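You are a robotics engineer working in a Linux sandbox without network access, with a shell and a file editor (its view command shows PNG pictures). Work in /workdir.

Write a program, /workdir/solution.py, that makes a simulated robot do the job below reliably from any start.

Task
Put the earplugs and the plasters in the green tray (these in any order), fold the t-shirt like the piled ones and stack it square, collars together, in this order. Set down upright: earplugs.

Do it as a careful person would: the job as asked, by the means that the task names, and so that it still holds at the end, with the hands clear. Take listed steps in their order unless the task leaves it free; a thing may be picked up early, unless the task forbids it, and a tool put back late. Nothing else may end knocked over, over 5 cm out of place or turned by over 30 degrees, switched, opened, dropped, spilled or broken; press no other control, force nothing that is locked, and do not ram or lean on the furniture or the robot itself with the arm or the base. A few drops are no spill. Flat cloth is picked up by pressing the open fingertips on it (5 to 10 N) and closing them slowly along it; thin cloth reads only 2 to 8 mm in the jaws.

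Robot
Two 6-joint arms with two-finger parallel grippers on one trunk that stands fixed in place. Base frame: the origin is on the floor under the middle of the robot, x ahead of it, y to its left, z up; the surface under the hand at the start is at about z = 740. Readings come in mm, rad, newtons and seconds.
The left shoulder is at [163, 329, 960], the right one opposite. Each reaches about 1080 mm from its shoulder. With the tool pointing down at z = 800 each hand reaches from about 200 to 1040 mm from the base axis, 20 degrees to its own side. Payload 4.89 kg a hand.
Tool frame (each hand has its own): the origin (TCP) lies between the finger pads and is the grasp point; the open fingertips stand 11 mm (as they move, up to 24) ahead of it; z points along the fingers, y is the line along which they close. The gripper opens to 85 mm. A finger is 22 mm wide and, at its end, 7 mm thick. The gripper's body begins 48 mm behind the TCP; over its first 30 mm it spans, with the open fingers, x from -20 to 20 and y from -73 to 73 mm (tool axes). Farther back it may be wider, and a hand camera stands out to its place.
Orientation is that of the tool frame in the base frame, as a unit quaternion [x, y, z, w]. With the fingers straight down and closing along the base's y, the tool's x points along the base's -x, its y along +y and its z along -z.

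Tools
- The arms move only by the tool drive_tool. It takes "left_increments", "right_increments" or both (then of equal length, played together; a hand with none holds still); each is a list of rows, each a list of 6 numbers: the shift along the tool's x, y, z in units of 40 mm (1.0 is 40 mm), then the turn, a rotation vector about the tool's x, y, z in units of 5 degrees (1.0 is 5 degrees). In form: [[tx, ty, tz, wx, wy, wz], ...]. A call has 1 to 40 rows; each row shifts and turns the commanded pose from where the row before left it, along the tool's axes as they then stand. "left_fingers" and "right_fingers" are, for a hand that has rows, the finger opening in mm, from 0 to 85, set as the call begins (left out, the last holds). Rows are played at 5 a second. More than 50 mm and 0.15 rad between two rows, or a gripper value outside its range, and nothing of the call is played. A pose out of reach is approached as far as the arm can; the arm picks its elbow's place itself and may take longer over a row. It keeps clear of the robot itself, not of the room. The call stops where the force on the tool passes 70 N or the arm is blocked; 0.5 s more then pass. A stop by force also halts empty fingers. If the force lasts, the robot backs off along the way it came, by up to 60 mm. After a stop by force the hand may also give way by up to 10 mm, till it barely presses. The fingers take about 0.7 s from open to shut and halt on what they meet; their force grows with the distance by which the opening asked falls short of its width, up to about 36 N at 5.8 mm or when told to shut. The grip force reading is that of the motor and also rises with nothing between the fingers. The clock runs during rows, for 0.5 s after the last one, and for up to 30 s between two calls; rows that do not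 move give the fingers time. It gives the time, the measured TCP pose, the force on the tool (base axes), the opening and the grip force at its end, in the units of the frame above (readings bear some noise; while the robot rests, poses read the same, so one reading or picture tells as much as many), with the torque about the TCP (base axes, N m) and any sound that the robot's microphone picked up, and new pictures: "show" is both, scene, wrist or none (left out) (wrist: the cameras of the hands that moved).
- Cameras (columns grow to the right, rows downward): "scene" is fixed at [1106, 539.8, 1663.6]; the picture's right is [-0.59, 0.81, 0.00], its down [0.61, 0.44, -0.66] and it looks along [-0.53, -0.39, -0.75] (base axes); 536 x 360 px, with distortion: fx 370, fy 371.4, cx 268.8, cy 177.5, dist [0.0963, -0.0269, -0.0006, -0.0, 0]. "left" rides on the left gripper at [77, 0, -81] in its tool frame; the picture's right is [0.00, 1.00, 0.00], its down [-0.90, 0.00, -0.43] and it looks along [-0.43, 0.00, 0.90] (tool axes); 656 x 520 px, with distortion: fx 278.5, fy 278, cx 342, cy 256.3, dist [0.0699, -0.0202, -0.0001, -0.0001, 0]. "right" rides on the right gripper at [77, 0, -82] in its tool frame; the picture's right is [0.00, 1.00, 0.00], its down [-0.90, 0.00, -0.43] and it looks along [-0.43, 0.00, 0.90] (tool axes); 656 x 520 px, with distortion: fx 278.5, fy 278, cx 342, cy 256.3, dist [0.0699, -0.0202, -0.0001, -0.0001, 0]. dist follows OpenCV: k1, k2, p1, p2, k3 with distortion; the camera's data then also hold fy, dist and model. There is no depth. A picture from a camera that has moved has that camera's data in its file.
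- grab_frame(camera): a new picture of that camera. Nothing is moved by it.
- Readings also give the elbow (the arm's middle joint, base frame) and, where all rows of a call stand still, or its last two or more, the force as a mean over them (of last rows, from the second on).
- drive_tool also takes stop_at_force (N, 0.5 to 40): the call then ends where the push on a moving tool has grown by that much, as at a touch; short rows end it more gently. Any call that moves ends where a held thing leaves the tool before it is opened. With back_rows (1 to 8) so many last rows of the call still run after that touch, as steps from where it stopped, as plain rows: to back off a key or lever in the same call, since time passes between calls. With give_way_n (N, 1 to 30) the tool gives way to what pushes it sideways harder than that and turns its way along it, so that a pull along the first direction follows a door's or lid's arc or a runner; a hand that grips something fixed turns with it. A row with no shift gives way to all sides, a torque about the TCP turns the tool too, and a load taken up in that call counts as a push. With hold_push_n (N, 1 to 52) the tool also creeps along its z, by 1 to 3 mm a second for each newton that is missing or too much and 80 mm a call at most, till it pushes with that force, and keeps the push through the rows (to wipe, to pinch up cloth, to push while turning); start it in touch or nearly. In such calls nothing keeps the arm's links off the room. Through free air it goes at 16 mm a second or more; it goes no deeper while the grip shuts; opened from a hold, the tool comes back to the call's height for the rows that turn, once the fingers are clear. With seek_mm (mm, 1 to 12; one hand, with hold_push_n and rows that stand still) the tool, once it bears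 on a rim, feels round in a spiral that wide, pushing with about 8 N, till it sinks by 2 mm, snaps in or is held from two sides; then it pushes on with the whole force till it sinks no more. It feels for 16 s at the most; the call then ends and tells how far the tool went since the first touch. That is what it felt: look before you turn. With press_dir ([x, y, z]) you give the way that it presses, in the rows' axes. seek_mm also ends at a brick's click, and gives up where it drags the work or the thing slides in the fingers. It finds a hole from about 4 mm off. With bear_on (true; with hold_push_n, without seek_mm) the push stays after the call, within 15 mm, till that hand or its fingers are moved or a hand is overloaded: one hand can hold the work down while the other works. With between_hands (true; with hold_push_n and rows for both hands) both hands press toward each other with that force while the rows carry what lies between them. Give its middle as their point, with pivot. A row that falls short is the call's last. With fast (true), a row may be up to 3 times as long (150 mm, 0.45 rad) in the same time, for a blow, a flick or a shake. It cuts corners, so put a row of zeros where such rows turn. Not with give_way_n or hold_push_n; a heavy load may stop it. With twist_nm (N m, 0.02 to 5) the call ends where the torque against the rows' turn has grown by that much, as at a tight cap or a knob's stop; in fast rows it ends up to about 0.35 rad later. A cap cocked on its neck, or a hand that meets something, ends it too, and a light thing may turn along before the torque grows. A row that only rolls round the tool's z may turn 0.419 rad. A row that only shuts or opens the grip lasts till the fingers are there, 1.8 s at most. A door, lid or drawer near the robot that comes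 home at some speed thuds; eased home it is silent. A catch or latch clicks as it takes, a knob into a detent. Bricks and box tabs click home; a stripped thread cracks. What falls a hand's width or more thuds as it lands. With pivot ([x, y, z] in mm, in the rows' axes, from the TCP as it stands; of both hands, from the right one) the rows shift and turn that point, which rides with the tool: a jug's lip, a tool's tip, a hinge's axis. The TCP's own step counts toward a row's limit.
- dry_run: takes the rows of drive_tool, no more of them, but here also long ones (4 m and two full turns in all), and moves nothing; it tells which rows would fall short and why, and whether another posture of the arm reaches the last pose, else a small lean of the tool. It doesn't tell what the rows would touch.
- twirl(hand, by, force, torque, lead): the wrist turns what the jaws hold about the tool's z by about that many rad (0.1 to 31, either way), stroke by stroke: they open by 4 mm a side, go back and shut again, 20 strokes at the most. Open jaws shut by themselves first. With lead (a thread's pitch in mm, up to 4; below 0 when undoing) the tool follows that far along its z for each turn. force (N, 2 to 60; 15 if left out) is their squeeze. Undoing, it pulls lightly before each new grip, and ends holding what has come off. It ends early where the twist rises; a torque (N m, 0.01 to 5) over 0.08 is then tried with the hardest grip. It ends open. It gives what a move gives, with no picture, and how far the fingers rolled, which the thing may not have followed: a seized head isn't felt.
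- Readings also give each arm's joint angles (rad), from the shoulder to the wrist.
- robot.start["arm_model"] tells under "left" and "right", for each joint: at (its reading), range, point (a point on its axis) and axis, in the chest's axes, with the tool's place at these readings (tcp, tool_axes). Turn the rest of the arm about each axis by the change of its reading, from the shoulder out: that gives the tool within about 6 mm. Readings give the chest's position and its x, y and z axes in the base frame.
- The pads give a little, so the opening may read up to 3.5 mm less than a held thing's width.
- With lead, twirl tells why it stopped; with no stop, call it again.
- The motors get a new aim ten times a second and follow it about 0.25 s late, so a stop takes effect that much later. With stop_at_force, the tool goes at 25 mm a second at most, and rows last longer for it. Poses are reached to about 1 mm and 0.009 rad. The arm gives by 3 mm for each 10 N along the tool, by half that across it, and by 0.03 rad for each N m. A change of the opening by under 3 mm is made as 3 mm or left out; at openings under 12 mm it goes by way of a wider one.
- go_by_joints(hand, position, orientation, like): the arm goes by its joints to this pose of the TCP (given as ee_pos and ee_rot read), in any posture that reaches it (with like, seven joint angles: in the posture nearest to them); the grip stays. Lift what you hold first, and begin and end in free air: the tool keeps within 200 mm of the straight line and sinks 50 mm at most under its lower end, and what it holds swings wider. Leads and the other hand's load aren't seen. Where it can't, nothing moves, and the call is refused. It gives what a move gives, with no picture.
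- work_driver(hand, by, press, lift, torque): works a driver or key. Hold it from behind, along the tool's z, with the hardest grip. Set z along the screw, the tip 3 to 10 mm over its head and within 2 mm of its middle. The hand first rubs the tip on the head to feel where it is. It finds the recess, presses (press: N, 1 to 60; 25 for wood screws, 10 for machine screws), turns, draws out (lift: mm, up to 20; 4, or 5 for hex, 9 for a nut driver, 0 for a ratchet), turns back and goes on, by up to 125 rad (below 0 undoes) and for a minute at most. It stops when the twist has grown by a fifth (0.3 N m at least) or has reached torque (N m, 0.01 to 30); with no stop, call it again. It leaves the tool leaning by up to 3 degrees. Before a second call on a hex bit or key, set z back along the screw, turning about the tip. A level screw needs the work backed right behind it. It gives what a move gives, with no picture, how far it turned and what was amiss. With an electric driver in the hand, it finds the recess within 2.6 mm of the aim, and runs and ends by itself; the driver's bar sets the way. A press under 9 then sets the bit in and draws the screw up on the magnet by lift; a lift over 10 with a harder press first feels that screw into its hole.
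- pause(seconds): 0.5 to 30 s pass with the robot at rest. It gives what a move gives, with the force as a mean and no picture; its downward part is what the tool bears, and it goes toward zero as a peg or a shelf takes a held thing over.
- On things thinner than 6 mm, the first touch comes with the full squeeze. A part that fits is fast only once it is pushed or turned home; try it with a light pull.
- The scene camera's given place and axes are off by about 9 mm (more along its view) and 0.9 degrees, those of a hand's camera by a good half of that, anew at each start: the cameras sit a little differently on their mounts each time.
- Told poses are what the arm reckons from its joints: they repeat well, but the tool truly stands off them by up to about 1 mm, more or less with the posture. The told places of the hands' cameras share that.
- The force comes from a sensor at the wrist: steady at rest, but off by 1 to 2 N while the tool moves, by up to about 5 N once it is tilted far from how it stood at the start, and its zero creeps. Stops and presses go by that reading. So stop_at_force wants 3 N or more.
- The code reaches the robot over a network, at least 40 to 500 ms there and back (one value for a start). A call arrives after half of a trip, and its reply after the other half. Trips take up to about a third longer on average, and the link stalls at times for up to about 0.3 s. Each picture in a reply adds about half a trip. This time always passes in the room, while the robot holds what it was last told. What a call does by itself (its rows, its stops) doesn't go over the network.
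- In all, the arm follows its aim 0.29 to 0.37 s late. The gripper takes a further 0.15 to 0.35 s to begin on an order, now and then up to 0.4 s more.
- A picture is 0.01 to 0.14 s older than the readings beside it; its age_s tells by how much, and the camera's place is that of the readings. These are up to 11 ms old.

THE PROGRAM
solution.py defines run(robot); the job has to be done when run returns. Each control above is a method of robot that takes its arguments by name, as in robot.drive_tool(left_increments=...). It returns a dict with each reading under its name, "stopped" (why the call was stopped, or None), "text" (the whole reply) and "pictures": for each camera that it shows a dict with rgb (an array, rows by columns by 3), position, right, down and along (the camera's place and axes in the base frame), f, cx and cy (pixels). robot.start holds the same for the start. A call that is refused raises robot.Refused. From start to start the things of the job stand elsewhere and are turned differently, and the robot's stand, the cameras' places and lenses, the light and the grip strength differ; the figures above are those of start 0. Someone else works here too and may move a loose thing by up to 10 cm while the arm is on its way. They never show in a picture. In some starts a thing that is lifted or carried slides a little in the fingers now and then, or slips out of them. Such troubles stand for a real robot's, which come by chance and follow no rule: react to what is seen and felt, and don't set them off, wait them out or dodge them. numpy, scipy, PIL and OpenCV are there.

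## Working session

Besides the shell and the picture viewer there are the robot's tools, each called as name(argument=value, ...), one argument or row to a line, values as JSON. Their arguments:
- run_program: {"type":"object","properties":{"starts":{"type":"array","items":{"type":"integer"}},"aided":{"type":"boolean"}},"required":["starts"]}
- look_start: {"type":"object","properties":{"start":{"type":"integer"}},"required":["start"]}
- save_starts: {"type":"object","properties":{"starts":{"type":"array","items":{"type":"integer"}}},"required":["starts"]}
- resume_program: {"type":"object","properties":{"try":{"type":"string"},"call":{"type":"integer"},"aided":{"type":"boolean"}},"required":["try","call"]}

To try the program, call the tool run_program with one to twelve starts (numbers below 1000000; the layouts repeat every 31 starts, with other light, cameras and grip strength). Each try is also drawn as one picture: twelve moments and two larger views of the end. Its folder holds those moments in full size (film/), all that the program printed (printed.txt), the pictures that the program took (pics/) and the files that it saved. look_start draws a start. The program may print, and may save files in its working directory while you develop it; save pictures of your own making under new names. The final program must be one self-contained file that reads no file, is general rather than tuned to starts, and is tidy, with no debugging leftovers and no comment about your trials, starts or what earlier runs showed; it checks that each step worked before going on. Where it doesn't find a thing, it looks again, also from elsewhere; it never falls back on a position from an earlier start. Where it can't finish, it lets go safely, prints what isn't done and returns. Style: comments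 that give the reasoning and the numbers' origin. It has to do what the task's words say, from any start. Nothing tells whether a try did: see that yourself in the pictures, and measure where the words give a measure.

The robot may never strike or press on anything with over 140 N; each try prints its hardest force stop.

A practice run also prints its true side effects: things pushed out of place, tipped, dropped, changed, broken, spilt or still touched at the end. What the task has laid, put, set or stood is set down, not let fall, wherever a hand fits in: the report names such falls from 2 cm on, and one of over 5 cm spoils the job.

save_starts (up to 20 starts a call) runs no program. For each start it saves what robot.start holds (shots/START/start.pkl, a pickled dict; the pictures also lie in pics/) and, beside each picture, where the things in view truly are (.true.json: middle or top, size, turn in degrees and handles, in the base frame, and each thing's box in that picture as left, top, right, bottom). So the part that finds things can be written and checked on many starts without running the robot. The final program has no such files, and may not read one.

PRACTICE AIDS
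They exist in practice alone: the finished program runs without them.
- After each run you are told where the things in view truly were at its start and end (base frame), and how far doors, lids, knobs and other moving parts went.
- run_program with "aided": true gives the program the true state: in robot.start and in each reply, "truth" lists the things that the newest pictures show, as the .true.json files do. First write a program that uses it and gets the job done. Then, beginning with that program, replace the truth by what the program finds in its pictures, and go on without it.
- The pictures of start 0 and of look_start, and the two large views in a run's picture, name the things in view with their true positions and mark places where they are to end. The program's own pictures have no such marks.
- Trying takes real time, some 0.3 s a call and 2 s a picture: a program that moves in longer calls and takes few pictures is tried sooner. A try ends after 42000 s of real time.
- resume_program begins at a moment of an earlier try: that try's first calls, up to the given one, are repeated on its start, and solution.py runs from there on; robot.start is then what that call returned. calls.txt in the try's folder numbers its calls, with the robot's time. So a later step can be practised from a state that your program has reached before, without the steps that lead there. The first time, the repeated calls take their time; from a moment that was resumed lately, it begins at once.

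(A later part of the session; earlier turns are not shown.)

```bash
        return self.rig.look_for(f"the tub of {name}", lambda view: find_tub(view, *TUBS[name]), near,
                                 [] if near is None else [nearer_hand(near)], 350)

    def grip_yaw(self, name):
        """Of the yaws round -90, the one that keeps the open fingers farthest from cloth, tray rim and other tub."""
        taken = self.cloth.copy()
        cv2.polylines(taken, [np.round(xy_to_cells(self.tray.rectangle(TRAY_SIZE))).astype(np.int32)], True, 1, 3)
        for other, middle in self.tubs.items():
            if other != name and middle is not None:
                cv2.circle(taken, np.round(xy_to_cells([middle])[0]).astype(int), int(TUBS[other][1] / 2 / CELL), 1, -1)
        room = cv2.distanceTransform(1 - taken, cv2.DIST_L2, 3) * CELL

        def clearance(yaw):                # the fingers come down 42 from the tub's middle; 35 of room is ample
            fingers = [self.tubs[name] + side * 42 * unit(yaw + 90) for side in (1, -1)]
            cols, rows = np.round(xy_to_cells(fingers)).astype(int).T
            return min(room[rows.clip(0, len(MAP_X) - 1), cols.clip(0, len(MAP_Y) - 1)].min(), 35)

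        return max(range(-135, -44, 15), key=lambda yaw: clearance(yaw) - 0.05 * abs(yaw + 90))

    def carry(self, name):
        """Take a tub by its upper half and stand it in the tray."""
        rig = self.rig
        _, diameter, height = TUBS[name]
        if self.tubs[name] is None:
            self.tubs[name] = self.search_tub(name)
        hand = nearer_hand(self.tubs[name])
        other = "left" if hand == "right" else "right"
        grip = height - 27

        def hold(yaw):                     # the right hand has to lean to reach across to the tray
            return tipped(22 if hand == "right" else 0, yaw + 180) * down(yaw)

        for _ in range(3):                 # till a close look from the last aim shows the tub under the fingers
            aim, turn = self.tubs[name], hold(self.grip_yaw(name))
            rig.rise()
            rig.move({other: PARKED[other], hand: (at(aim, grip) - turn.apply(130 * UP), turn)},
                     {other: PARKED[other], hand: (at(aim, grip) - turn.apply(80 * UP), turn)}, fingers=85)
            seen = find_tub(rig.view(hand), *TUBS[name])
            middle = self.tubs[name] = self.search_tub(name) if seen is None else seen
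            if seen is not None and np.linalg.norm(middle - aim) < 12:
                break
        else:
            raise Trouble(f"the tub of {name} is not where it was seen")
        rig.move({hand: (at(middle, grip) - turn.apply(50 * UP), turn)}, fingers=diameter + 22)
        if rig.feel({hand: (at(middle, grip), turn)}, 6):
            raise Trouble(f"the fingers met something on their way round the {name}")
        rig.taken_from = {hand: rig.pose(hand)}
        rig.stay([hand], fingers=0)
        if abs(rig.width(hand) - diameter) > 6:
            raise Trouble(f"the jaws read {rig.width(hand)} mm where the {name} should be")

        # The tray is loose too, so the free hand sees it anew, from beside the hand that holds the tub.
        beside = self.tray.place + [30, 130 if other == "left" else -290]
        self.tray = rig.look_for("the tray", find_tray, beside, [other], 480, busy=hand)
        slot, placing = self.slot(name), hold(self.tray.heading - 180)
        # Low, so that a slip would be a short fall: over the rim, and for the long way over the shirt's pleats.
        clear = grip + TRAY_RIM + (15 if hand == "left" else 28)
        try:
            rig.move({hand: (at(middle, clear), turn)}, {hand: (at(slot, clear), placing)},
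                     {hand: (at(slot, grip + 20), placing)}, step=35)
        finally:
            self.tubs[name] = rig.pose(hand)[0][:2]
        if not rig.feel({hand: (at(slot, grip - 6), placing)}, 4):
            rig.feel({hand: (at(slot, grip - 16), placing)}, 4)                # it sits higher in the fingers
        rig.release(diameter + 16)
        rig.rise()

    # The shirt

    def pile_area(self):
        """What to leave out of a view so that the pile is not taken for a part of the shirt."""
        return self.pile and self.pile.rectangle(PILE_SIZE + 30)

    def fold_shirt(self):
        """Each attempt begins by hanging the shirt up by its left fold line, which also smooths a rumpled strip."""
        for attempts_left in (2, 1, 0):
            try:
                self.fold_sides()
                self.pile = self.rig.look_for("the pile", find_pile, self.pile.place if self.pile else self.pile_near,
                                              ["right"], 460)
                self.home = self.home or self.pile
                strip = self.rig.look_for("the shirt", lambda view: find_strip(view, self.pile_area()),
                                          self.shirt_near, ["left", "right"], 560)
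                faults = np.abs([*(strip.widths - STRIP_WIDTH), strip.length - STRIP_LENGTH, strip.mark[1]])
                if faults.max() > 22 and attempts_left:
                    raise Trouble(f"the side folds are {faults.max():.0f} mm off")
                self.fold_onto_pile(strip)
                return
            except Trouble as trouble:
                if not attempts_left:
                    raise
                print(f"Folding anew, as {trouble}")
                self.rig.let_go()

    def find_left_fold(self, view):
        """The left fold line's ends at shoulder and hem, just inside the cloth, and the way to the collar."""
        shirt = find_shirt(view, self.pile_area())
        if shirt:
            outline, hem, neck = shirt
            return (inside_edge(outline, neck, STRIP_WIDTH / 2, 11), inside_edge(outline, hem, -STRIP_WIDTH / 2, 11),
                    neck.heading)
        strip = find_strip(view, self.pile_area())
        if strip and strip.widths.max() < STRIP_WIDTH + 90:    # folded before; the shoulder is 45 behind the peaks
            ends = [strip.frame.base([along, strip.edges(along)[1] - 14]) for along in (-58, 22 - strip.length)]
            return *ends, strip.frame.heading
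        return None

    def choose_lane(self):
        """The line for the left fold. It passes the tray with a hand's room, and lies as far to the left as the
        right hand can follow at the half fold, to leave the pile room within the left arm's reach."""
        past_tray = Frame(self.tray.place + [TRAY_SIZE[1] / 2 + 35, 0], LANE)
        for y in range(170, 70, -10):
            lane = past_tray.moved((y - past_tray.place[1]) / unit(LANE)[1])
            if in_reach("right", at(lane.base([-14, 6 - STRIP_WIDTH]), 60), tipped(32, LANE - 90) * down(LANE + 90)):
                break
        return lane

    def fold_sides(self):
        rig = self.rig
        shoulder, seam, heading = rig.look_for("the shirt", self.find_left_fold, self.shirt_near, ["right", "left"], 590)
        # The left hand leans to reach the far shoulder.
        turns = {"left": tipped(28, heading) * down(heading), "right": down(heading)}
        station = {"left": (at(shoulder, 0), turns["left"]), "right": (at(seam, 0), turns["right"])}
        rig.move({hand: (tip + [-40, 0, 150], turn) for hand, (tip, turn) in station.items()})
        rig.pinch(station, opening=45, press=7, full=2.6)      # front and back read 3 to 5

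        def line(middle, height, toward, length, roll):
            """Both hands on a level line; the roll tips their fingers out to its right, for reach."""
            turn = tipped(roll, toward - 90) * yawed(toward - heading)
            return {hand: (at(middle + SIDE[hand] * length / 2 * unit(toward), height), turn * turns[hand])
                    for hand in SIDE}

        # Up and round into the lane, drawing the pleats out as the shirt rises. Early on it keeps to the robot's
        # side of its place, for reach, and to the right, so that the left sleeve clears the tubs.
        lane, start = self.choose_lane(), (shoulder + seam) / 2
        span, toward = np.linalg.norm(shoulder - seam), bearing(shoulder - seam)
        way_up = [(start + [-45, -10], 130, 0.02, 0.2, 0), (start + [-90, -60], 330, 0.3, 0.57, 10),
                  (lane.place + [30, -40], 480, 0.67, 0.8, 25), (lane.place, 567, 1, 1, 35)]
        rig.move(*[line(middle, height, toward + turned * wrap(LANE - toward), span + drawn * (615 - span), roll)
                   for middle, height, turned, drawn, roll in way_up], step=42)
        rig.check_cloth()
        rig.feel(line(lane.place, 567, LANE, 660, 35), 3.5)    # taut, at about 640, the fold line is straight
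        rig.check_cloth()
        taut = np.linalg.norm(rig.pose("left")[0] - rig.pose("right")[0])
        self.shirt_near = lane.base([0, -STRIP_WIDTH / 2])
        rig.lay([line(lane.base([0, -out]), height, LANE + slant, taut - slack, roll)
                 for out, height, roll, slant, slack in LAY_SIDES])

    def fold_onto_pile(self, strip):
        rig = self.rig
        right, left = strip.edges(-PILE_SIZE[0])
        fold = strip.frame.moved(2 - PILE_SIZE[0], (left + right) / 2)
        # A leaning finger slides 2 to the right as it is pressed.
        across = {hand: SIDE[hand] * ((left - right) / 2 - INSET) - 2 for hand in SIDE}
        tips = {hand: at(fold.base([0, across[hand]]), 4) for hand in SIDE}
        # Both hands lean along the fold line, with their cameras on the outer sides. Leaning on later would twist
        # the cloth into a pleat, so the left takes the lean that it needs over the pile now; 38 degrees is what
        # its camera's room over the table allows.
        out = fold.heading - 90
        turns = {"left": tipped(38, out) * down(out),
                 "right": leaning("right", tips["right"] + 60 * UP, tipped(10, out) * down(out + 180), out, 28)}

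        def hold(line, height, roll, twist=1):
            """The station for the fold line at a frame, drawn taut by 3 a side; the roll tips toward the collar."""
            station = {}
            for hand, side in SIDE.items():
                tip = at(line.base([0, across[hand] + 3 * side]), height)
                turn = (tipped(roll, line.heading) * tipped(twist * TWIST[hand], line.heading - 90 * side)
                        * yawed(line.heading - fold.heading) * turns[hand])
                station[hand] = tip, leaning(hand, tip, turn, line.heading - 90, 30)
            return station

        def path(pile):
            edge = pile.moved(*AIM).moved(-PILE_SIZE[0] / 2 + 1)
            return [hold(edge.moved(ahead), height, roll) for ahead, height, roll in LAY_HALF]

        def strain(pile):
            """The most that the left hand has to lean to lay the shirt on a pile there."""
            try:
                return max(lean_of(station["left"][1]) for station in path(pile))
            except Trouble:
                return np.inf

        self.fetch_pile(strip, strain)
        stations = path(self.pile)
        way_up = [hold(Frame(fold.place + [-15, -15], fold.heading), 200, 10, 0),
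                  hold(Frame(fold.place + [-15, -40], fold.heading - 10), 400, 15, 0)]
        # The right wrist takes its half turn in two parts, so as to go the way that its joint allows.
        rig.move({"right": (at([720, -300], 250), down(85))}, {"right": (tips["right"] + [-20, -20, 130], turns["right"])})
        rig.move({"left": (tips["left"] + [-60, 120, 130], turns["left"])})
        rig.pinch({hand: (tips[hand], turns[hand]) for hand in SIDE}, OPENING, PRESS, full=5.5)    # four layers
        rig.move(*way_up, *stations[:2], step=35)
        rig.reading = rig.robot.pause(seconds=SETTLE)          # till it hangs still
        rig.check_cloth()
        self.stacked = True
        rig.lay(stations[2:])

    # The pile

    def fetch_pile(self, strip, strain):
        """Slide the pile up to the strip's hem, turned so that the left arm reaches both of its ends."""
        # Nearer than x = 665 the arms would meet at its fold edge; 140 keeps most of it on the table.
        x = max(665, self.home.place[0] - 140)

        def clear(frame):
            return (np.abs(frame.local(strip.outline)) > PILE_SIZE / 2 + 18).any(1).all()

        choices = [next(filter(clear, (Frame((x, y), heading) for y in range(-400, -1000, -5)))) for heading in (25, 30, 35)]
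        goal = min(choices, key=lambda frame: strain(frame) + 0.1 * abs(frame.heading - self.pile.heading))
        without = strip.frame.moved(-strip.length / 2).rectangle(np.array([strip.length, strip.widths.max()]) + 16)
        for _ in range(4):
            if strain(self.pile) < strain(goal) + 6:
                return
            self.slide_pile(goal)
            self.pile = self.rig.look_for("the pile", lambda view: find_pile(view, without), self.pile.place, ["right"], 460)

    def slide_pile(self, goal):
        """Slide the bare pile, which takes 3 N, with two spread fingertips pressed on its top with 14 N."""
        rig, pile = self.rig, self.pile
        way, offset = glide_force(pile, goal)
        # The press adds friction right under the fingers, so turning takes a longer lever than a push does.
        spot = np.clip(1.7 * offset, -110, 110) * np.array([way[1], -way[0]])

        def station(frame, height):        # spread fingertips are 13 shorter than shut ones
            return {"right": (at(frame.base(spot), height - 13), down(frame.heading))}

        rig.move({"left": PARKED["left"], **station(pile, 150)}, fingers=SLIDE_FINGERS)
        rig.move(station(pile, PILE_HEIGHT + 6))
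        rig.stay(["right"], hold_push_n=14)
        height = rig.pose("right")[0][2] - TABLE + 13
        rig.wipe([station(frame, height) for frame in glide(pile, goal)], 14)
        self.pile = Frame(rig.pose("right")[0][:2], goal.heading).moved(*-spot)
        rig.rise(fingers=85)

    def push_pile(self, goal):
        """Push the pile with two spread fingertips low on its side, leaning in under the shirt on top."""
        rig, pile = self.rig, self.pile
        way, offset = glide_force(pile, goal)
        side = min((90, 180, 270), key=lambda side: unit(side) @ way)          # the collar end is out of reach
        normal, edge = unit(side), unit(side + 90)
        depth, room = np.abs(normal) @ PILE_SIZE / 2, np.abs(edge) @ PILE_SIZE / 2 - 70
        # Where the force's line crosses that side.
        along = np.clip((offset - depth * (edge @ way)) / min(normal @ way, -0.3) * -1, -room, room)

        def station(frame, gap):           # a finger's corner touches 9 ahead of its tip
            inward = frame.heading + side + 180
            turn = tipped(30, inward) * down(inward)
            return {"right": (at(frame.base((depth + 9 + gap) * normal + along * edge), 16) + turn.apply(13 * UP), turn)}

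        tip, turn = station(pile, 50)["right"]
        rig.move({"right": (tip + 135 * UP, turn)}, fingers=85)
        rig.move(station(pile, 40))
        rig.move(station(pile, 0), *[station(frame, 0) for frame in glide(pile, goal)], station(goal, 40), step=14)
        self.pile = goal
        rig.rise()

    def look_at_stack(self):
        return self.rig.look_for("the print on the stack", lambda view: find_stack(view, self.pile), self.pile.place,
                                 ["right"], 440, sweep=False)

    def check_stack(self):
        """Measure the stack against the task's 25 mm for size and edges; the print has to be in the middle."""
        outline, mark = self.look_at_stack()
        local = self.pile.local(outline)
        faults = np.abs([np.ptp(local, axis=0) - PILE_SIZE, np.abs(local).max(0) - PILE_SIZE / 2,
                         self.pile.local(mark.place)])
        if faults.max() > 25:
            raise Trouble(f"the folded shirt is {faults.max():.0f} mm off the pile's size or place")

    def return_pile(self):
        """Push the pile back to where it stood, following it by the print on top."""
        mark = self.look_at_stack()[1]
        offset = (*mark.local(self.pile.place), self.pile.heading - mark.heading)
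        for pushes_left in (4, 3, 2, 1, 0):
            chord, turn = self.pile.local(self.home.place), wrap(self.home.heading - self.pile.heading)
            gap = np.linalg.norm(chord)
            if gap < 20 and abs(turn) < 12 or not pushes_left:
                break
            # A push turns the pile by a radian in 220 at the most. Where the way is too short for the turn, or
            # leads toward the fold edge, a push to the left comes first.
            lacking = 220 * np.radians(abs(turn) - 8) - gap
            if lacking > 0 or abs(wrap(bearing(chord) - turn / 2)) > 135:
                chord = np.array([min(chord[0], 0) / 2, max(lacking / 2, 40)])
            most = np.degrees(np.linalg.norm(chord) / 220)
            self.push_pile(self.pile.moved(*chord, np.clip(turn, -most, most)))
            self.pile = self.look_at_stack()[1].moved(*offset)
        if gap > 45 or abs(turn) > 27:     # the task allows 50 mm and 30 degrees
            raise Trouble(f"the pile stands {gap:.0f} mm and {abs(turn):.0f} degrees off its place")


def run(robot):
    job = Job(robot)

    def done(failure, *steps):
        try:
            for step in steps:
                step()
            return True
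        except Trouble as trouble:
            print(f"Not done: {failure}, as {trouble}.")
            done("the hands could not let go", *([] if steps == (job.rig.let_go,) else [job.rig.let_go]))
            return False

    if done("the tray is not filled and the t-shirt is not folded", job.survey, job.fill_tray):
        done("the t-shirt is not folded and stacked neatly", job.fold_shirt, job.check_stack)
        if job.home:
            done("the pile is not back in its place", job.return_pile)
        done("the tray is not filled", job.check_tray)
    done("the hands are not parked", job.rig.rise, lambda: job.rig.move(PARKED, fingers=85))
E
echo ok
```

```text
ok
```

```bash
cd /workdir; ls dev; wc -l dev/head.py dev/see.py dev/do.py; cat dev/head.py
```

```text
act.py
act_019.py
act_tug.py
base.py
cal0.py
cal1.py
const.py
const_019.py
do.py
e1.py
e2.py
e3.py
e4.py
e5.py
e6.py
e7.py
e8.py
fake.py
fake2.py
head.py
kin.py
lg.sh
log.py
mk.sh
pk.py
pk1.py
pk2.py
see.py
sheet.py
sum.sh
t1.py
t2.py
t3.py
t4.py
t5.py
tab.py
tr.py
tr2.py
tr3.py
var.py
var7.py
vis.py
viz.py
  126 dev/head.py
  324 dev/see.py
  579 dev/do.py
 1029 total
"""Put the earplugs and the plasters in the green tray, fold the t-shirt and stack it on the pile.

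The shirt lies face up and must end face up, so all folds go under. Two hands lift it by a fold line and lay it
down again, twice: by the line of its left side, which leaves a strip with both sides folded under, and across
the strip's middle, which halves it straight onto the pile. Only the right arm reaches the pile where it stands,
so the pile is slid toward the middle for that and pushed back afterwards.

Lengths are in mm and angles in degrees unless said otherwise; a height counts from the table top.
"""
import cv2
import numpy as np
from scipy.optimize import least_squares
from scipy.spatial.transform import Rotation as Rot

# The things, by their measured sizes.
TABLE = 740.0
TUBS = {"earplugs": ("yellow", 44, 52), "plasters": ("blue", 48, 44)}      # colour, diameter, height
TRAY_SIZE, TRAY_RIM, TRAY_FLOOR = np.array([150, 130]), 30, 4
PILE_SIZE, PILE_HEIGHT = np.array([372, 286]), 39                          # collar to fold, side to side

# The robot, by its description and arm model.
SIDE = {"left": 1, "right": -1}
ARM_FOOT = {"left": np.array([60.0, 420.0]), "right": np.array([60.0, -420.0])}      # the first joints' axes
TIP = 24.0                                 # shut fingertips stand this far ahead of the TCP
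UP = np.array([0, 0, 1.0])


class Trouble(Exception):
    """A step did not work; the message says what was seen or felt."""


# ------------------------------------------------------------------ geometry

def unit(degrees):
    return np.array([np.cos(np.radians(degrees)), np.sin(np.radians(degrees))])


def bearing(vector):
    return float(np.degrees(np.arctan2(vector[1], vector[0])))


def wrap(degrees):
    return (degrees + 180) % 360 - 180


class Frame:
    """A place on the table and a heading. Its own coordinates are (ahead, to the left)."""

    def __init__(self, place, heading):
        self.place, self.heading = np.array(place, float), float(heading)
        self.axes = np.array([unit(heading), unit(heading + 90)])

    def base(self, points):
        return self.place + np.asarray(points, float) @ self.axes

    def local(self, points):
        return (np.asarray(points, float) - self.place) @ self.axes.T

    def moved(self, ahead, left=0.0, turn=0.0):
        return Frame(self.base([ahead, left]), self.heading + turn)

    def rectangle(self, size):
        return self.base(np.array([[1, 1], [1, -1], [-1, -1], [-1, 1]]) * size / 2)


def at(xy, height):
    """The point `height` above the table."""
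    return np.array([xy[0], xy[1], TABLE + height])


def yawed(degrees):
    return Rot.from_euler("z", degrees, degrees=True)


def down(yaw=0.0):
    """Fingers straight down, closing along the bearing yaw + 90; the camera is on the side yaw + 180."""
    return yawed(yaw) * Rot.from_quat([0, 1, 0, 0])


def tipped(degrees, toward):
    """The turn that swings a tool's fingertips out toward a bearing."""
    return Rot.from_rotvec(np.radians(degrees) * np.r_[unit(toward - 90), 0])


def lean_of(turn):
    """How far the fingers are from pointing straight down."""
    return np.degrees(np.arccos(min(1.0, -turn.apply(UP)[2])))


def in_reach(hand, tip, turn):
    """Whether the arm gets there with its elbow still bent. From the arm model: the wrist lies 242 behind the
    TCP, 134 beside the arm's plane and 100 off the forearm's end; the straight arm spans 817 from z = 960."""
    along = turn.apply(UP)
    wrist = tip - (242 + TIP) * along - np.r_[ARM_FOOT[hand], 960]
    radius = max(np.linalg.norm(wrist[:2]), 135)
    plane = unit(bearing(wrist) + SIDE[hand] * np.degrees(np.arcsin(134 / radius)))
    offset = 100 * unit(bearing([along[:2] @ plane, along[2]]) + 90)
    return np.linalg.norm([np.sqrt(radius ** 2 - 134 ** 2), wrist[2]] - offset) < 804


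def leaning(hand, tip, turn, toward, most):
    """The orientation tipped toward a bearing just as far as reach demands."""
    for lean in range(0, most + 1, 2):
        if in_reach(hand, tip, tipped(lean, toward) * turn):
            return tipped(lean, toward) * turn
    raise Trouble(f"the {hand} hand can't reach {np.round(tip)}")


def nearer_hand(xy):
    return min(SIDE, key=lambda hand: np.linalg.norm(xy - ARM_FOOT[hand]))


def glide(start, goal):
    """Frames along the circular arc from one frame to another."""
    turn, chord = wrap(goal.heading - start.heading), start.local(goal.place)
    return [start.moved(*Frame((0, 0), turn * (part - 1) / 2).base(
        chord * part * np.sinc(part * turn / 360) / np.sinc(turn / 360)), part * turn) for part in (0.25, 0.5, 0.75, 1)]


def glide_force(start, goal):
    """The line of the force that slides the pile along that arc: its way in the pile's frame, and how far to
    the right of the middle it runs. Friction acts about 150 from the middle of a slab of the pile's size."""
    turn, chord = wrap(goal.heading - start.heading), start.local(goal.place)
    return unit(bearing(chord) - turn / 2), 150 ** 2 * np.radians(turn) / max(np.linalg.norm(chord), 1)
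```

```bash
cd /workdir; cat dev/see.py
```

```text
# ------------------------------------------------------------------ pictures

CELL = 2.0                                 # mm a map cell: about one pixel from survey height
MAP_X = np.arange(340.0, 1260.0, CELL)     # the maps span what the two hands can reach of the table
MAP_Y = np.arange(-1040.0, 820.0, CELL)
# The open fingers and the palm in a hand camera's picture (pixels), with a margin for its mount.
OWN_HAND = np.array([[0, 375], [105, 345], [175, 272], [252, 272], [252, 385], [420, 385], [420, 272],
                     [515, 272], [585, 345], [656, 365], [656, 520], [0, 520]], np.int32)


def cells_to_xy(points):
    """Map cells (column, row), as OpenCV gives them, to base x, y."""
    points = np.asarray(points, float).reshape(-1, 2)
    return np.stack([MAP_X[0] + CELL * points[:, 1], MAP_Y[0] + CELL * points[:, 0]], 1)


def xy_to_cells(points):
    return (np.asarray(points, float) - [MAP_X[0], MAP_Y[0]])[:, ::-1] / CELL


class View:
    """A hand camera's picture. `mount` (shift in mm, turn in rad, camera axes) corrects its told pose."""

    def __init__(self, picture, hand, mount):
        self.rgb, self.hand, self.mount = picture["rgb"], hand, mount
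        self.told_place = np.array(picture["position"], float)
        self.told_axes = np.array([picture["right"], picture["down"], picture["along"]], float).T
        self.lens = np.array([[picture["f"], 0, picture["cx"]], [0, picture["fy"], picture["cy"]], [0, 0, 1]])
        self.dist = np.array(picture["dist"], float)
        self.free = np.ones(self.rgb.shape[:2], np.uint8)
        cv2.fillPoly(self.free, [OWN_HAND], 0)
        self.colours = self._sort_colours()

    def pose(self, mount=None):
        mount = self.mount if mount is None else mount
        return (self.told_place + self.told_axes @ mount[:3],
                self.told_axes @ Rot.from_rotvec(mount[3:]).as_matrix())

    def project(self, points):
        """Base points to pixels; what lies far outside the lens's field goes off the picture."""
        place, axes = self.pose()
        local = (np.asarray(points, float) - place) @ axes
        x, y = (local[..., i] / np.maximum(local[..., 2], 1.0) for i in (0, 1))
        k1, k2, p1, p2, k3 = self.dist
        r2 = x * x + y * y
        gain = 1 + r2 * (k1 + r2 * (k2 + r2 * k3))
        u = self.lens[0, 2] + self.lens[0, 0] * (x * gain + 2 * p1 * x * y + p2 * (r2 + 2 * x * x))
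        v = self.lens[1, 2] + self.lens[1, 1] * (y * gain + 2 * p2 * x * y + p1 * (r2 + 2 * y * y))
        return np.where((r2 < 2.6)[..., None], np.stack([u, v], -1), -1000.0)

    def rays(self, pixels):
        """Pixels to directions in the camera's axes."""
        flat = cv2.undistortPoints(np.asarray(pixels, float).reshape(-1, 1, 2), self.lens, self.dist)
        return np.c_[flat.reshape(-1, 2), np.ones(len(flat))]

    def on_level(self, rays, z, mount=None):
        """Where rays meet the level z, as x, y."""
        place, axes = self.pose(mount)
        way = rays @ axes.T
        return place[:2] + way[:, :2] * ((z - place[2]) / np.minimum(way[:, 2], -1e-3))[:, None]

    def from_above(self, image, z):
        """An image of this view, redrawn as a map of the level z."""
        grid = np.stack([*np.meshgrid(MAP_X, MAP_Y, indexing="ij"), np.full((len(MAP_X), len(MAP_Y)), z)], -1)
        return cv2.remap(image, self.project(grid).astype(np.float32), None, cv2.INTER_LINEAR)

    def _sort_colours(self):
        """Masks by colour, after the table top has set the white balance."""
        image = cv2.GaussianBlur(self.rgb, (0, 0), 0.7).astype(np.float32) + 1
        paleness = np.where(self.free > 0, image.min(2), 0)
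        white = np.median(image[paleness >= np.percentile(paleness[self.free > 0], 85)], axis=0)
        hue, strength, value = cv2.split(cv2.cvtColor(image / white, cv2.COLOR_RGB2HSV))
        self.hsv = hue, strength, value
        masks = {"orange": ((hue < 30) | (hue > 350)) & (strength > 0.40) & (value > 0.12),
                 "yellow": (hue > 40) & (hue < 66) & (strength > 0.40) & (value > 0.35),
                 "green": (hue > 90) & (hue < 170) & (strength > 0.20) & (value > 0.04),
                 "blue": (hue > 200) & (hue < 245) & (strength > 0.30) & (value > 0.08),
                 "pale": (strength < 0.22) & (value > 0.5)}
        return {name: mask.astype(np.uint8) * self.free for name, mask in masks.items()}


def table_matches(a, b):
    """Marks on the bare table that two views both show, as pairs of rays."""
    half, reach = 10, 18           # cells: a 42 mm patch, sought 36 mm round, more than two mounts can be off
    maps, bare = [], []
    for view in (a, b):
        grey = cv2.cvtColor(view.rgb, cv2.COLOR_RGB2GRAY).astype(np.float32)
        broad = cv2.GaussianBlur(grey, (0, 0), 3)
        inside = cv2.erode(cv2.morphologyEx(view.colours["pale"], cv2.MORPH_CLOSE, np.ones((5, 5))), np.ones((9, 9)))
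        maps.append(view.from_above((cv2.GaussianBlur(grey, (0, 0), 0.9) - broad) / (broad + 10) * inside, TABLE))
        bare.append(view.from_above(inside, TABLE))
    both = cv2.erode(bare[0] & bare[1], np.ones((9, 9)))
    edge = half + reach + 1
    both[:edge], both[-edge:], both[:, :edge], both[:, -edge:] = 0, 0, 0, 0
    marks = cv2.goodFeaturesToTrack(maps[0], 120, 0.002, 10, mask=both, blockSize=5)
    pairs = []
    for col, row in [] if marks is None else marks.reshape(-1, 2).astype(int):
        patch = maps[0][row - half:row + half + 1, col - half:col + half + 1]
        field = maps[1][row - half - reach:row + half + reach + 1, col - half - reach:col + half + reach + 1]
        score = cv2.matchTemplate(field, patch, cv2.TM_CCOEFF_NORMED)
        _, best, _, (j, i) = cv2.minMaxLoc(score)
        if best > 0.55 and 0 < i < 2 * reach and 0 < j < 2 * reach:
            fine = [(lo - hi) / (2 * (lo + hi - 2 * best) - 1e-9)      # the top of a parabola through the peak
                    for lo, hi in ((score[i, j - 1], score[i, j + 1]), (score[i - 1, j], score[i + 1, j]))]
            pairs.append([(col, row), (col + j - reach + fine[0], row + i - reach + fine[1])])
    if not pairs:
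        return np.zeros((0, 3)), np.zeros((0, 3))
    return tuple(view.rays(view.project(np.c_[cells_to_xy(cells), np.full(len(cells), TABLE)]))
                 for view, cells in zip((a, b), np.swapaxes(pairs, 0, 1)))


def calibrate(views, mounts):
    """Correct both cameras' mounts, in place, till all views agree on the marks of the table."""
    links = [(a, b, *table_matches(a, b)) for i, a in enumerate(views) for b in views[:i]]
    likely = np.tile([4, 4, 7, 0.007, 0.007, 0.007], 2)      # the stated size of a mount's error

    def gaps(guess):
        mount = dict(zip(mounts, (guess * likely).reshape(2, 6)))
        return np.concatenate([a.on_level(ra, TABLE, mount[a.hand]) - b.on_level(rb, TABLE, mount[b.hand])
                               for a, b, ra, rb in links])

    guess = np.zeros(12)
    for scale in (12.0, 4.0, 1.5):                           # ever stricter with false matches
        guess = least_squares(lambda g: np.r_[gaps(g).ravel(), g], guess, loss="cauchy", f_scale=scale).x
    for mount, fitted in zip(mounts.values(), (guess * likely).reshape(2, 6)):
        mount[:] = fitted
    return np.linalg.norm(gaps(guess), axis=1)


# ------------------------------------------------------------------ finding things

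def filled(mask):
    """A mask without holes: prints and labels belong to what bears them."""
    found, _ = cv2.findContours(mask, cv2.RETR_EXTERNAL, cv2.CHAIN_APPROX_SIMPLE)
    return cv2.drawContours(np.zeros_like(mask), found, -1, 1, cv2.FILLED)


def blobs(view, colour):
    """Hulls (pixels) of the patches of a colour that are wholly in sight and lie on the table or its things."""
    mask = cv2.morphologyEx(view.colours[colour], cv2.MORPH_CLOSE, np.ones((5, 5)))
    ground = sum(view.colours[name] for name in ("pale", "orange", "green") if name != colour) > 0
    sight = cv2.erode(view.free, np.ones((5, 5)), borderValue=0)
    for contour in cv2.findContours(mask, cv2.RETR_EXTERNAL, cv2.CHAIN_APPROX_NONE)[0]:
        if cv2.contourArea(contour) > 60 and sight[contour[:, 0, 1], contour[:, 0, 0]].all():
            hull = cv2.convexHull(contour)
            body = cv2.fillPoly(np.zeros_like(mask), [hull], 1)
            ring = (cv2.dilate(body, np.ones((25, 25))) & ~cv2.dilate(body, np.ones((9, 9))) & view.free) > 0
            if ground[ring].mean() > 0.6:
                yield hull.reshape(-1, 2)


def find_tub(view, colour, diameter, height):
    """Middle of an upright tub, from its lid: the side of the outline away from the camera is the lid's rim."""
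    place = view.pose()[0]
    best = None
    for hull in blobs(view, colour):
        rim = view.on_level(view.rays(hull), TABLE + height)
        out = rim.mean(0) - place[:2]
        wall = np.linalg.norm(out) * height / (place[2] - TABLE)        # how much of the side shows
        out = unit(bearing(out))
        along, across = rim @ out, rim @ [-out[1], out[0]]
        misfit = abs(np.ptp(across) - diameter) + max(0, diameter - np.ptp(along), np.ptp(along) - diameter - wall)
        if misfit < 0.3 * diameter and (best is None or misfit < best[0]):
            side = (across.min() + across.max()) / 2
            best = misfit, out * (along.max() - np.ptp(across) / 2) + side * np.array([-out[1], out[0]])
    return None if best is None else best[1]


def box_of(points, near):
    """Smallest rectangle round points: middle, bearing of the side nearest `near`, length that way, width."""
    turn = cv2.minAreaRect(points.astype(np.float32))[2]
    turn = near + (turn - near + 45) % 90 - 45
    axes = np.array([unit(turn), unit(turn + 90)])
    low, high = (points @ axes.T).min(0), (points @ axes.T).max(0)
    return (low + high) / 2 @ axes, turn, *(high - low)


def find_tray(view):
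    """The tray, heading along its long side. Its plan is what the outline covers at both rim and floor level."""
    for hull in blobs(view, "green"):
        rays = view.rays(hull)
        top, foot = (view.on_level(rays, TABLE + z).astype(np.float32) for z in (TRAY_RIM, TRAY_FLOOR))
        area, common = cv2.intersectConvexConvex(cv2.convexHull(top), cv2.convexHull(foot))
        if area > 0:
            middle, turn, length, width = box_of(common.reshape(-1, 2), 90)
            if length < width:
                turn, length, width = turn - 90, width, length
            if np.abs([length, width] - TRAY_SIZE).max() < 25 and area > 0.85 * length * width:
                return Frame(middle, turn)
    return None


def cloth_map(view, z):
    """The orange cloth in a view, with its print, as a map of the level z."""
    cloth = filled(cv2.morphologyEx(view.colours["orange"], cv2.MORPH_CLOSE, np.ones((3, 3))))
    return (view.from_above(cloth * 255, z) > 127).astype(np.uint8)


def whole_cloths(view, z, without=None):
    """Outlines of the cloths of which the view shows all, less what lies in the polygon `without`."""
    cloth = cloth_map(view, z)
    if without is not None:
        cv2.fillPoly(cloth, [np.round(xy_to_cells(without)).astype(np.int32)], 0)
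    sight = view.from_above(cv2.erode(view.free, np.ones((5, 5)), borderValue=0), z)
    sight = cv2.erode(sight, np.ones((3, 3)), borderValue=0)
    for contour in cv2.findContours(cv2.morphologyEx(cloth, cv2.MORPH_OPEN, np.ones((3, 3))),
                                    cv2.RETR_EXTERNAL, cv2.CHAIN_APPROX_NONE)[0]:
        area = cv2.contourArea(contour) * CELL ** 2
        if area > 40e3 and sight[contour[:, 0, 1], contour[:, 0, 0]].all():
            yield area, cells_to_xy(contour)


def prints(view, z):
    """Middle and line of each whole white print on the cloth."""
    inside = cv2.erode(cloth_map(view, z), np.ones((7, 7))) > 0
    if not inside.any():
        return
    strength = view.from_above(view.hsv[1], z)
    ink = np.clip(0.8 - strength / np.median(strength[inside]), 0, 0.4) * inside
    count, labels = cv2.connectedComponents(cv2.dilate((ink > 0.05).astype(np.uint8), np.ones((7, 7))))
    for label in range(1, count):
        rows, cols = np.nonzero((labels == label) & (ink > 0))
        if len(rows) > 250:
            points, weight = cells_to_xy(np.c_[cols, rows]), ink[rows, cols]
            spread, axes = np.linalg.eigh(np.cov(points.T, aweights=weight))
            if 34 < np.sqrt(spread[1]) < 52 and np.sqrt(spread[0]) < 22:      # two lines, about 150 by 45 mm
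                yield np.average(points, axis=0, weights=weight), bearing(axes[:, 1])


def print_on(view, z, outline):
    """The print inside an outline, or None."""
    polygon = outline.astype(np.float32)
    return next((p for p in prints(view, z) if cv2.pointPolygonTest(polygon, tuple(p[0]), False) > 0), None)


def find_pile(view, without=None):
    """The bare pile, heading toward its collar. The print is in the middle of a folded shirt, and marks the top
    shirt's place better than the outline of them all."""
    for area, outline in whole_cloths(view, TABLE + PILE_HEIGHT - 8, without):
        middle, turn, length, width = box_of(outline, 0)
        if length < width:
            turn, length, width = wrap(turn + 90), width, length
        mark = print_on(view, TABLE + PILE_HEIGHT, outline)
        if mark and np.abs([length, width] - PILE_SIZE).max() < 60 and area > 0.85 * length * width:
            local = Frame(mark[0], turn).local(outline)
            # The fold edge is straight from side to side; the shoulders slope away from the collar.
            spans = [np.ptp(local[sign * local[:, 0] > (sign * local[:, 0]).max() - 16, 1]) for sign in (1, -1)]
            return Frame(mark[0], wrap(turn + (0 if spans[0] < spans[1] else 180)))
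    return None


def hull_sides(outline):
    """The long sides of an outline's hull: their ends, and how far the outline falls back from them."""
    corners = np.sort(cv2.convexHull(outline.astype(np.float32), returnPoints=False).ravel())
    hull = outline[corners].astype(np.float32)
    kept = cv2.approxPolyDP(hull, 4.0, True).reshape(-1, 2)
    corners = np.sort([corners[np.argmin(np.linalg.norm(hull - point, axis=1))] for point in kept])
    for first, last in zip(corners, np.roll(corners, -1)):
        part = np.roll(outline, -first, 0)[:(last - first) % len(outline) + 1]
        if np.linalg.norm(part[-1] - part[0]) > 100:
            yield part[0], part[-1], np.abs((part - part[0]) @ unit(bearing(part[-1] - part[0]) + 90)).max()


def inside_edge(outline, frame, left, inset):
    """The point `inset` inside the edge that a frame faces, on the line `left` mm to its left."""
    local = frame.local(outline)
    return frame.base([local[np.abs(local[:, 1] - left) < 3, 0].max() - inset, left])


def find_shirt(view, without):
    """The unfolded shirt: its outline, and frames at the middle of its hem and neck that face outward."""
    for area, outline in whole_cloths(view, TABLE + 4, without):
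        if area < 1.6 * PILE_SIZE.prod():
            continue
        sides = []
        for a, b, depth in hull_sides(outline):
            side = Frame((a + b) / 2, bearing(b - a) + 90)
            outward = Frame(side.place, wrap(side.heading + (180 if side.local(outline.mean(0))[0] > 0 else 0)))
            sides.append((outward, np.linalg.norm(b - a), depth))
        # The hem (475) is the one long side without a bay, as the flanks have the armpits. The neck is the
        # shallow bay between the collar's two peaks (155 apart), opposite to it.
        hems = [side for side, length, depth in sides if length > 380 and depth < 25]
        necks = [side for side, length, depth in sides if 115 < length < 200 and 7 < depth < 50
                 and hems and abs(wrap(side.heading - hems[0].heading)) > 150]
        if necks:
            return outline, hems[0], min(necks, key=lambda side: hems[0].local(side.place)[0])
    return None


class Strip:
    """The shirt with its sides folded under. Its frame is on its middle line, level with the collar's peaks."""

    def __init__(self, outline, mark):
        middle, turn, self.length, _ = box_of(outline, bearing(mark - outline.mean(0)))
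        self.outline, self.frame = outline, Frame(middle, turn)
        along = np.linspace(60 - self.length / 2, self.length / 2 - 90, 12)      # clear of hem and shoulders
        edges = np.array([self.edges(place) for place in along])
        slope, offset = np.polyfit(along, edges.mean(1), 1)
        self.frame = self.frame.moved(0, offset, np.degrees(slope))
        self.frame = self.frame.moved(self.frame.local(outline)[:, 0].max())
        self.widths, self.mark = np.ptp(edges, axis=1), self.frame.local(mark)

    def edges(self, along):
        """The right and the left edge at one place along the strip."""
        local = self.frame.local(self.outline)
        across = local[np.abs(local[:, 0] - along) < 8, 1]
        return across.min(), across.max()


def find_strip(view, without):
    for area, outline in whole_cloths(view, TABLE + 10, without):
        mark = print_on(view, TABLE + 15, outline)
        if mark and area > 1.15 * PILE_SIZE.prod():
            return Strip(outline, mark[0])
    return None


def find_stack(view, near):
    """The outline of the stack that is expected at a frame, and the frame of the print on its top."""
    for _, outline in whole_cloths(view, TABLE + PILE_HEIGHT + 6):
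        mark = print_on(view, TABLE + PILE_HEIGHT + 14, outline)
        if mark and np.linalg.norm(mark[0] - near.place) < 150:
            return outline, Frame(mark[0], near.heading + (mark[1] - near.heading) % 180 - 90)
    return None
```

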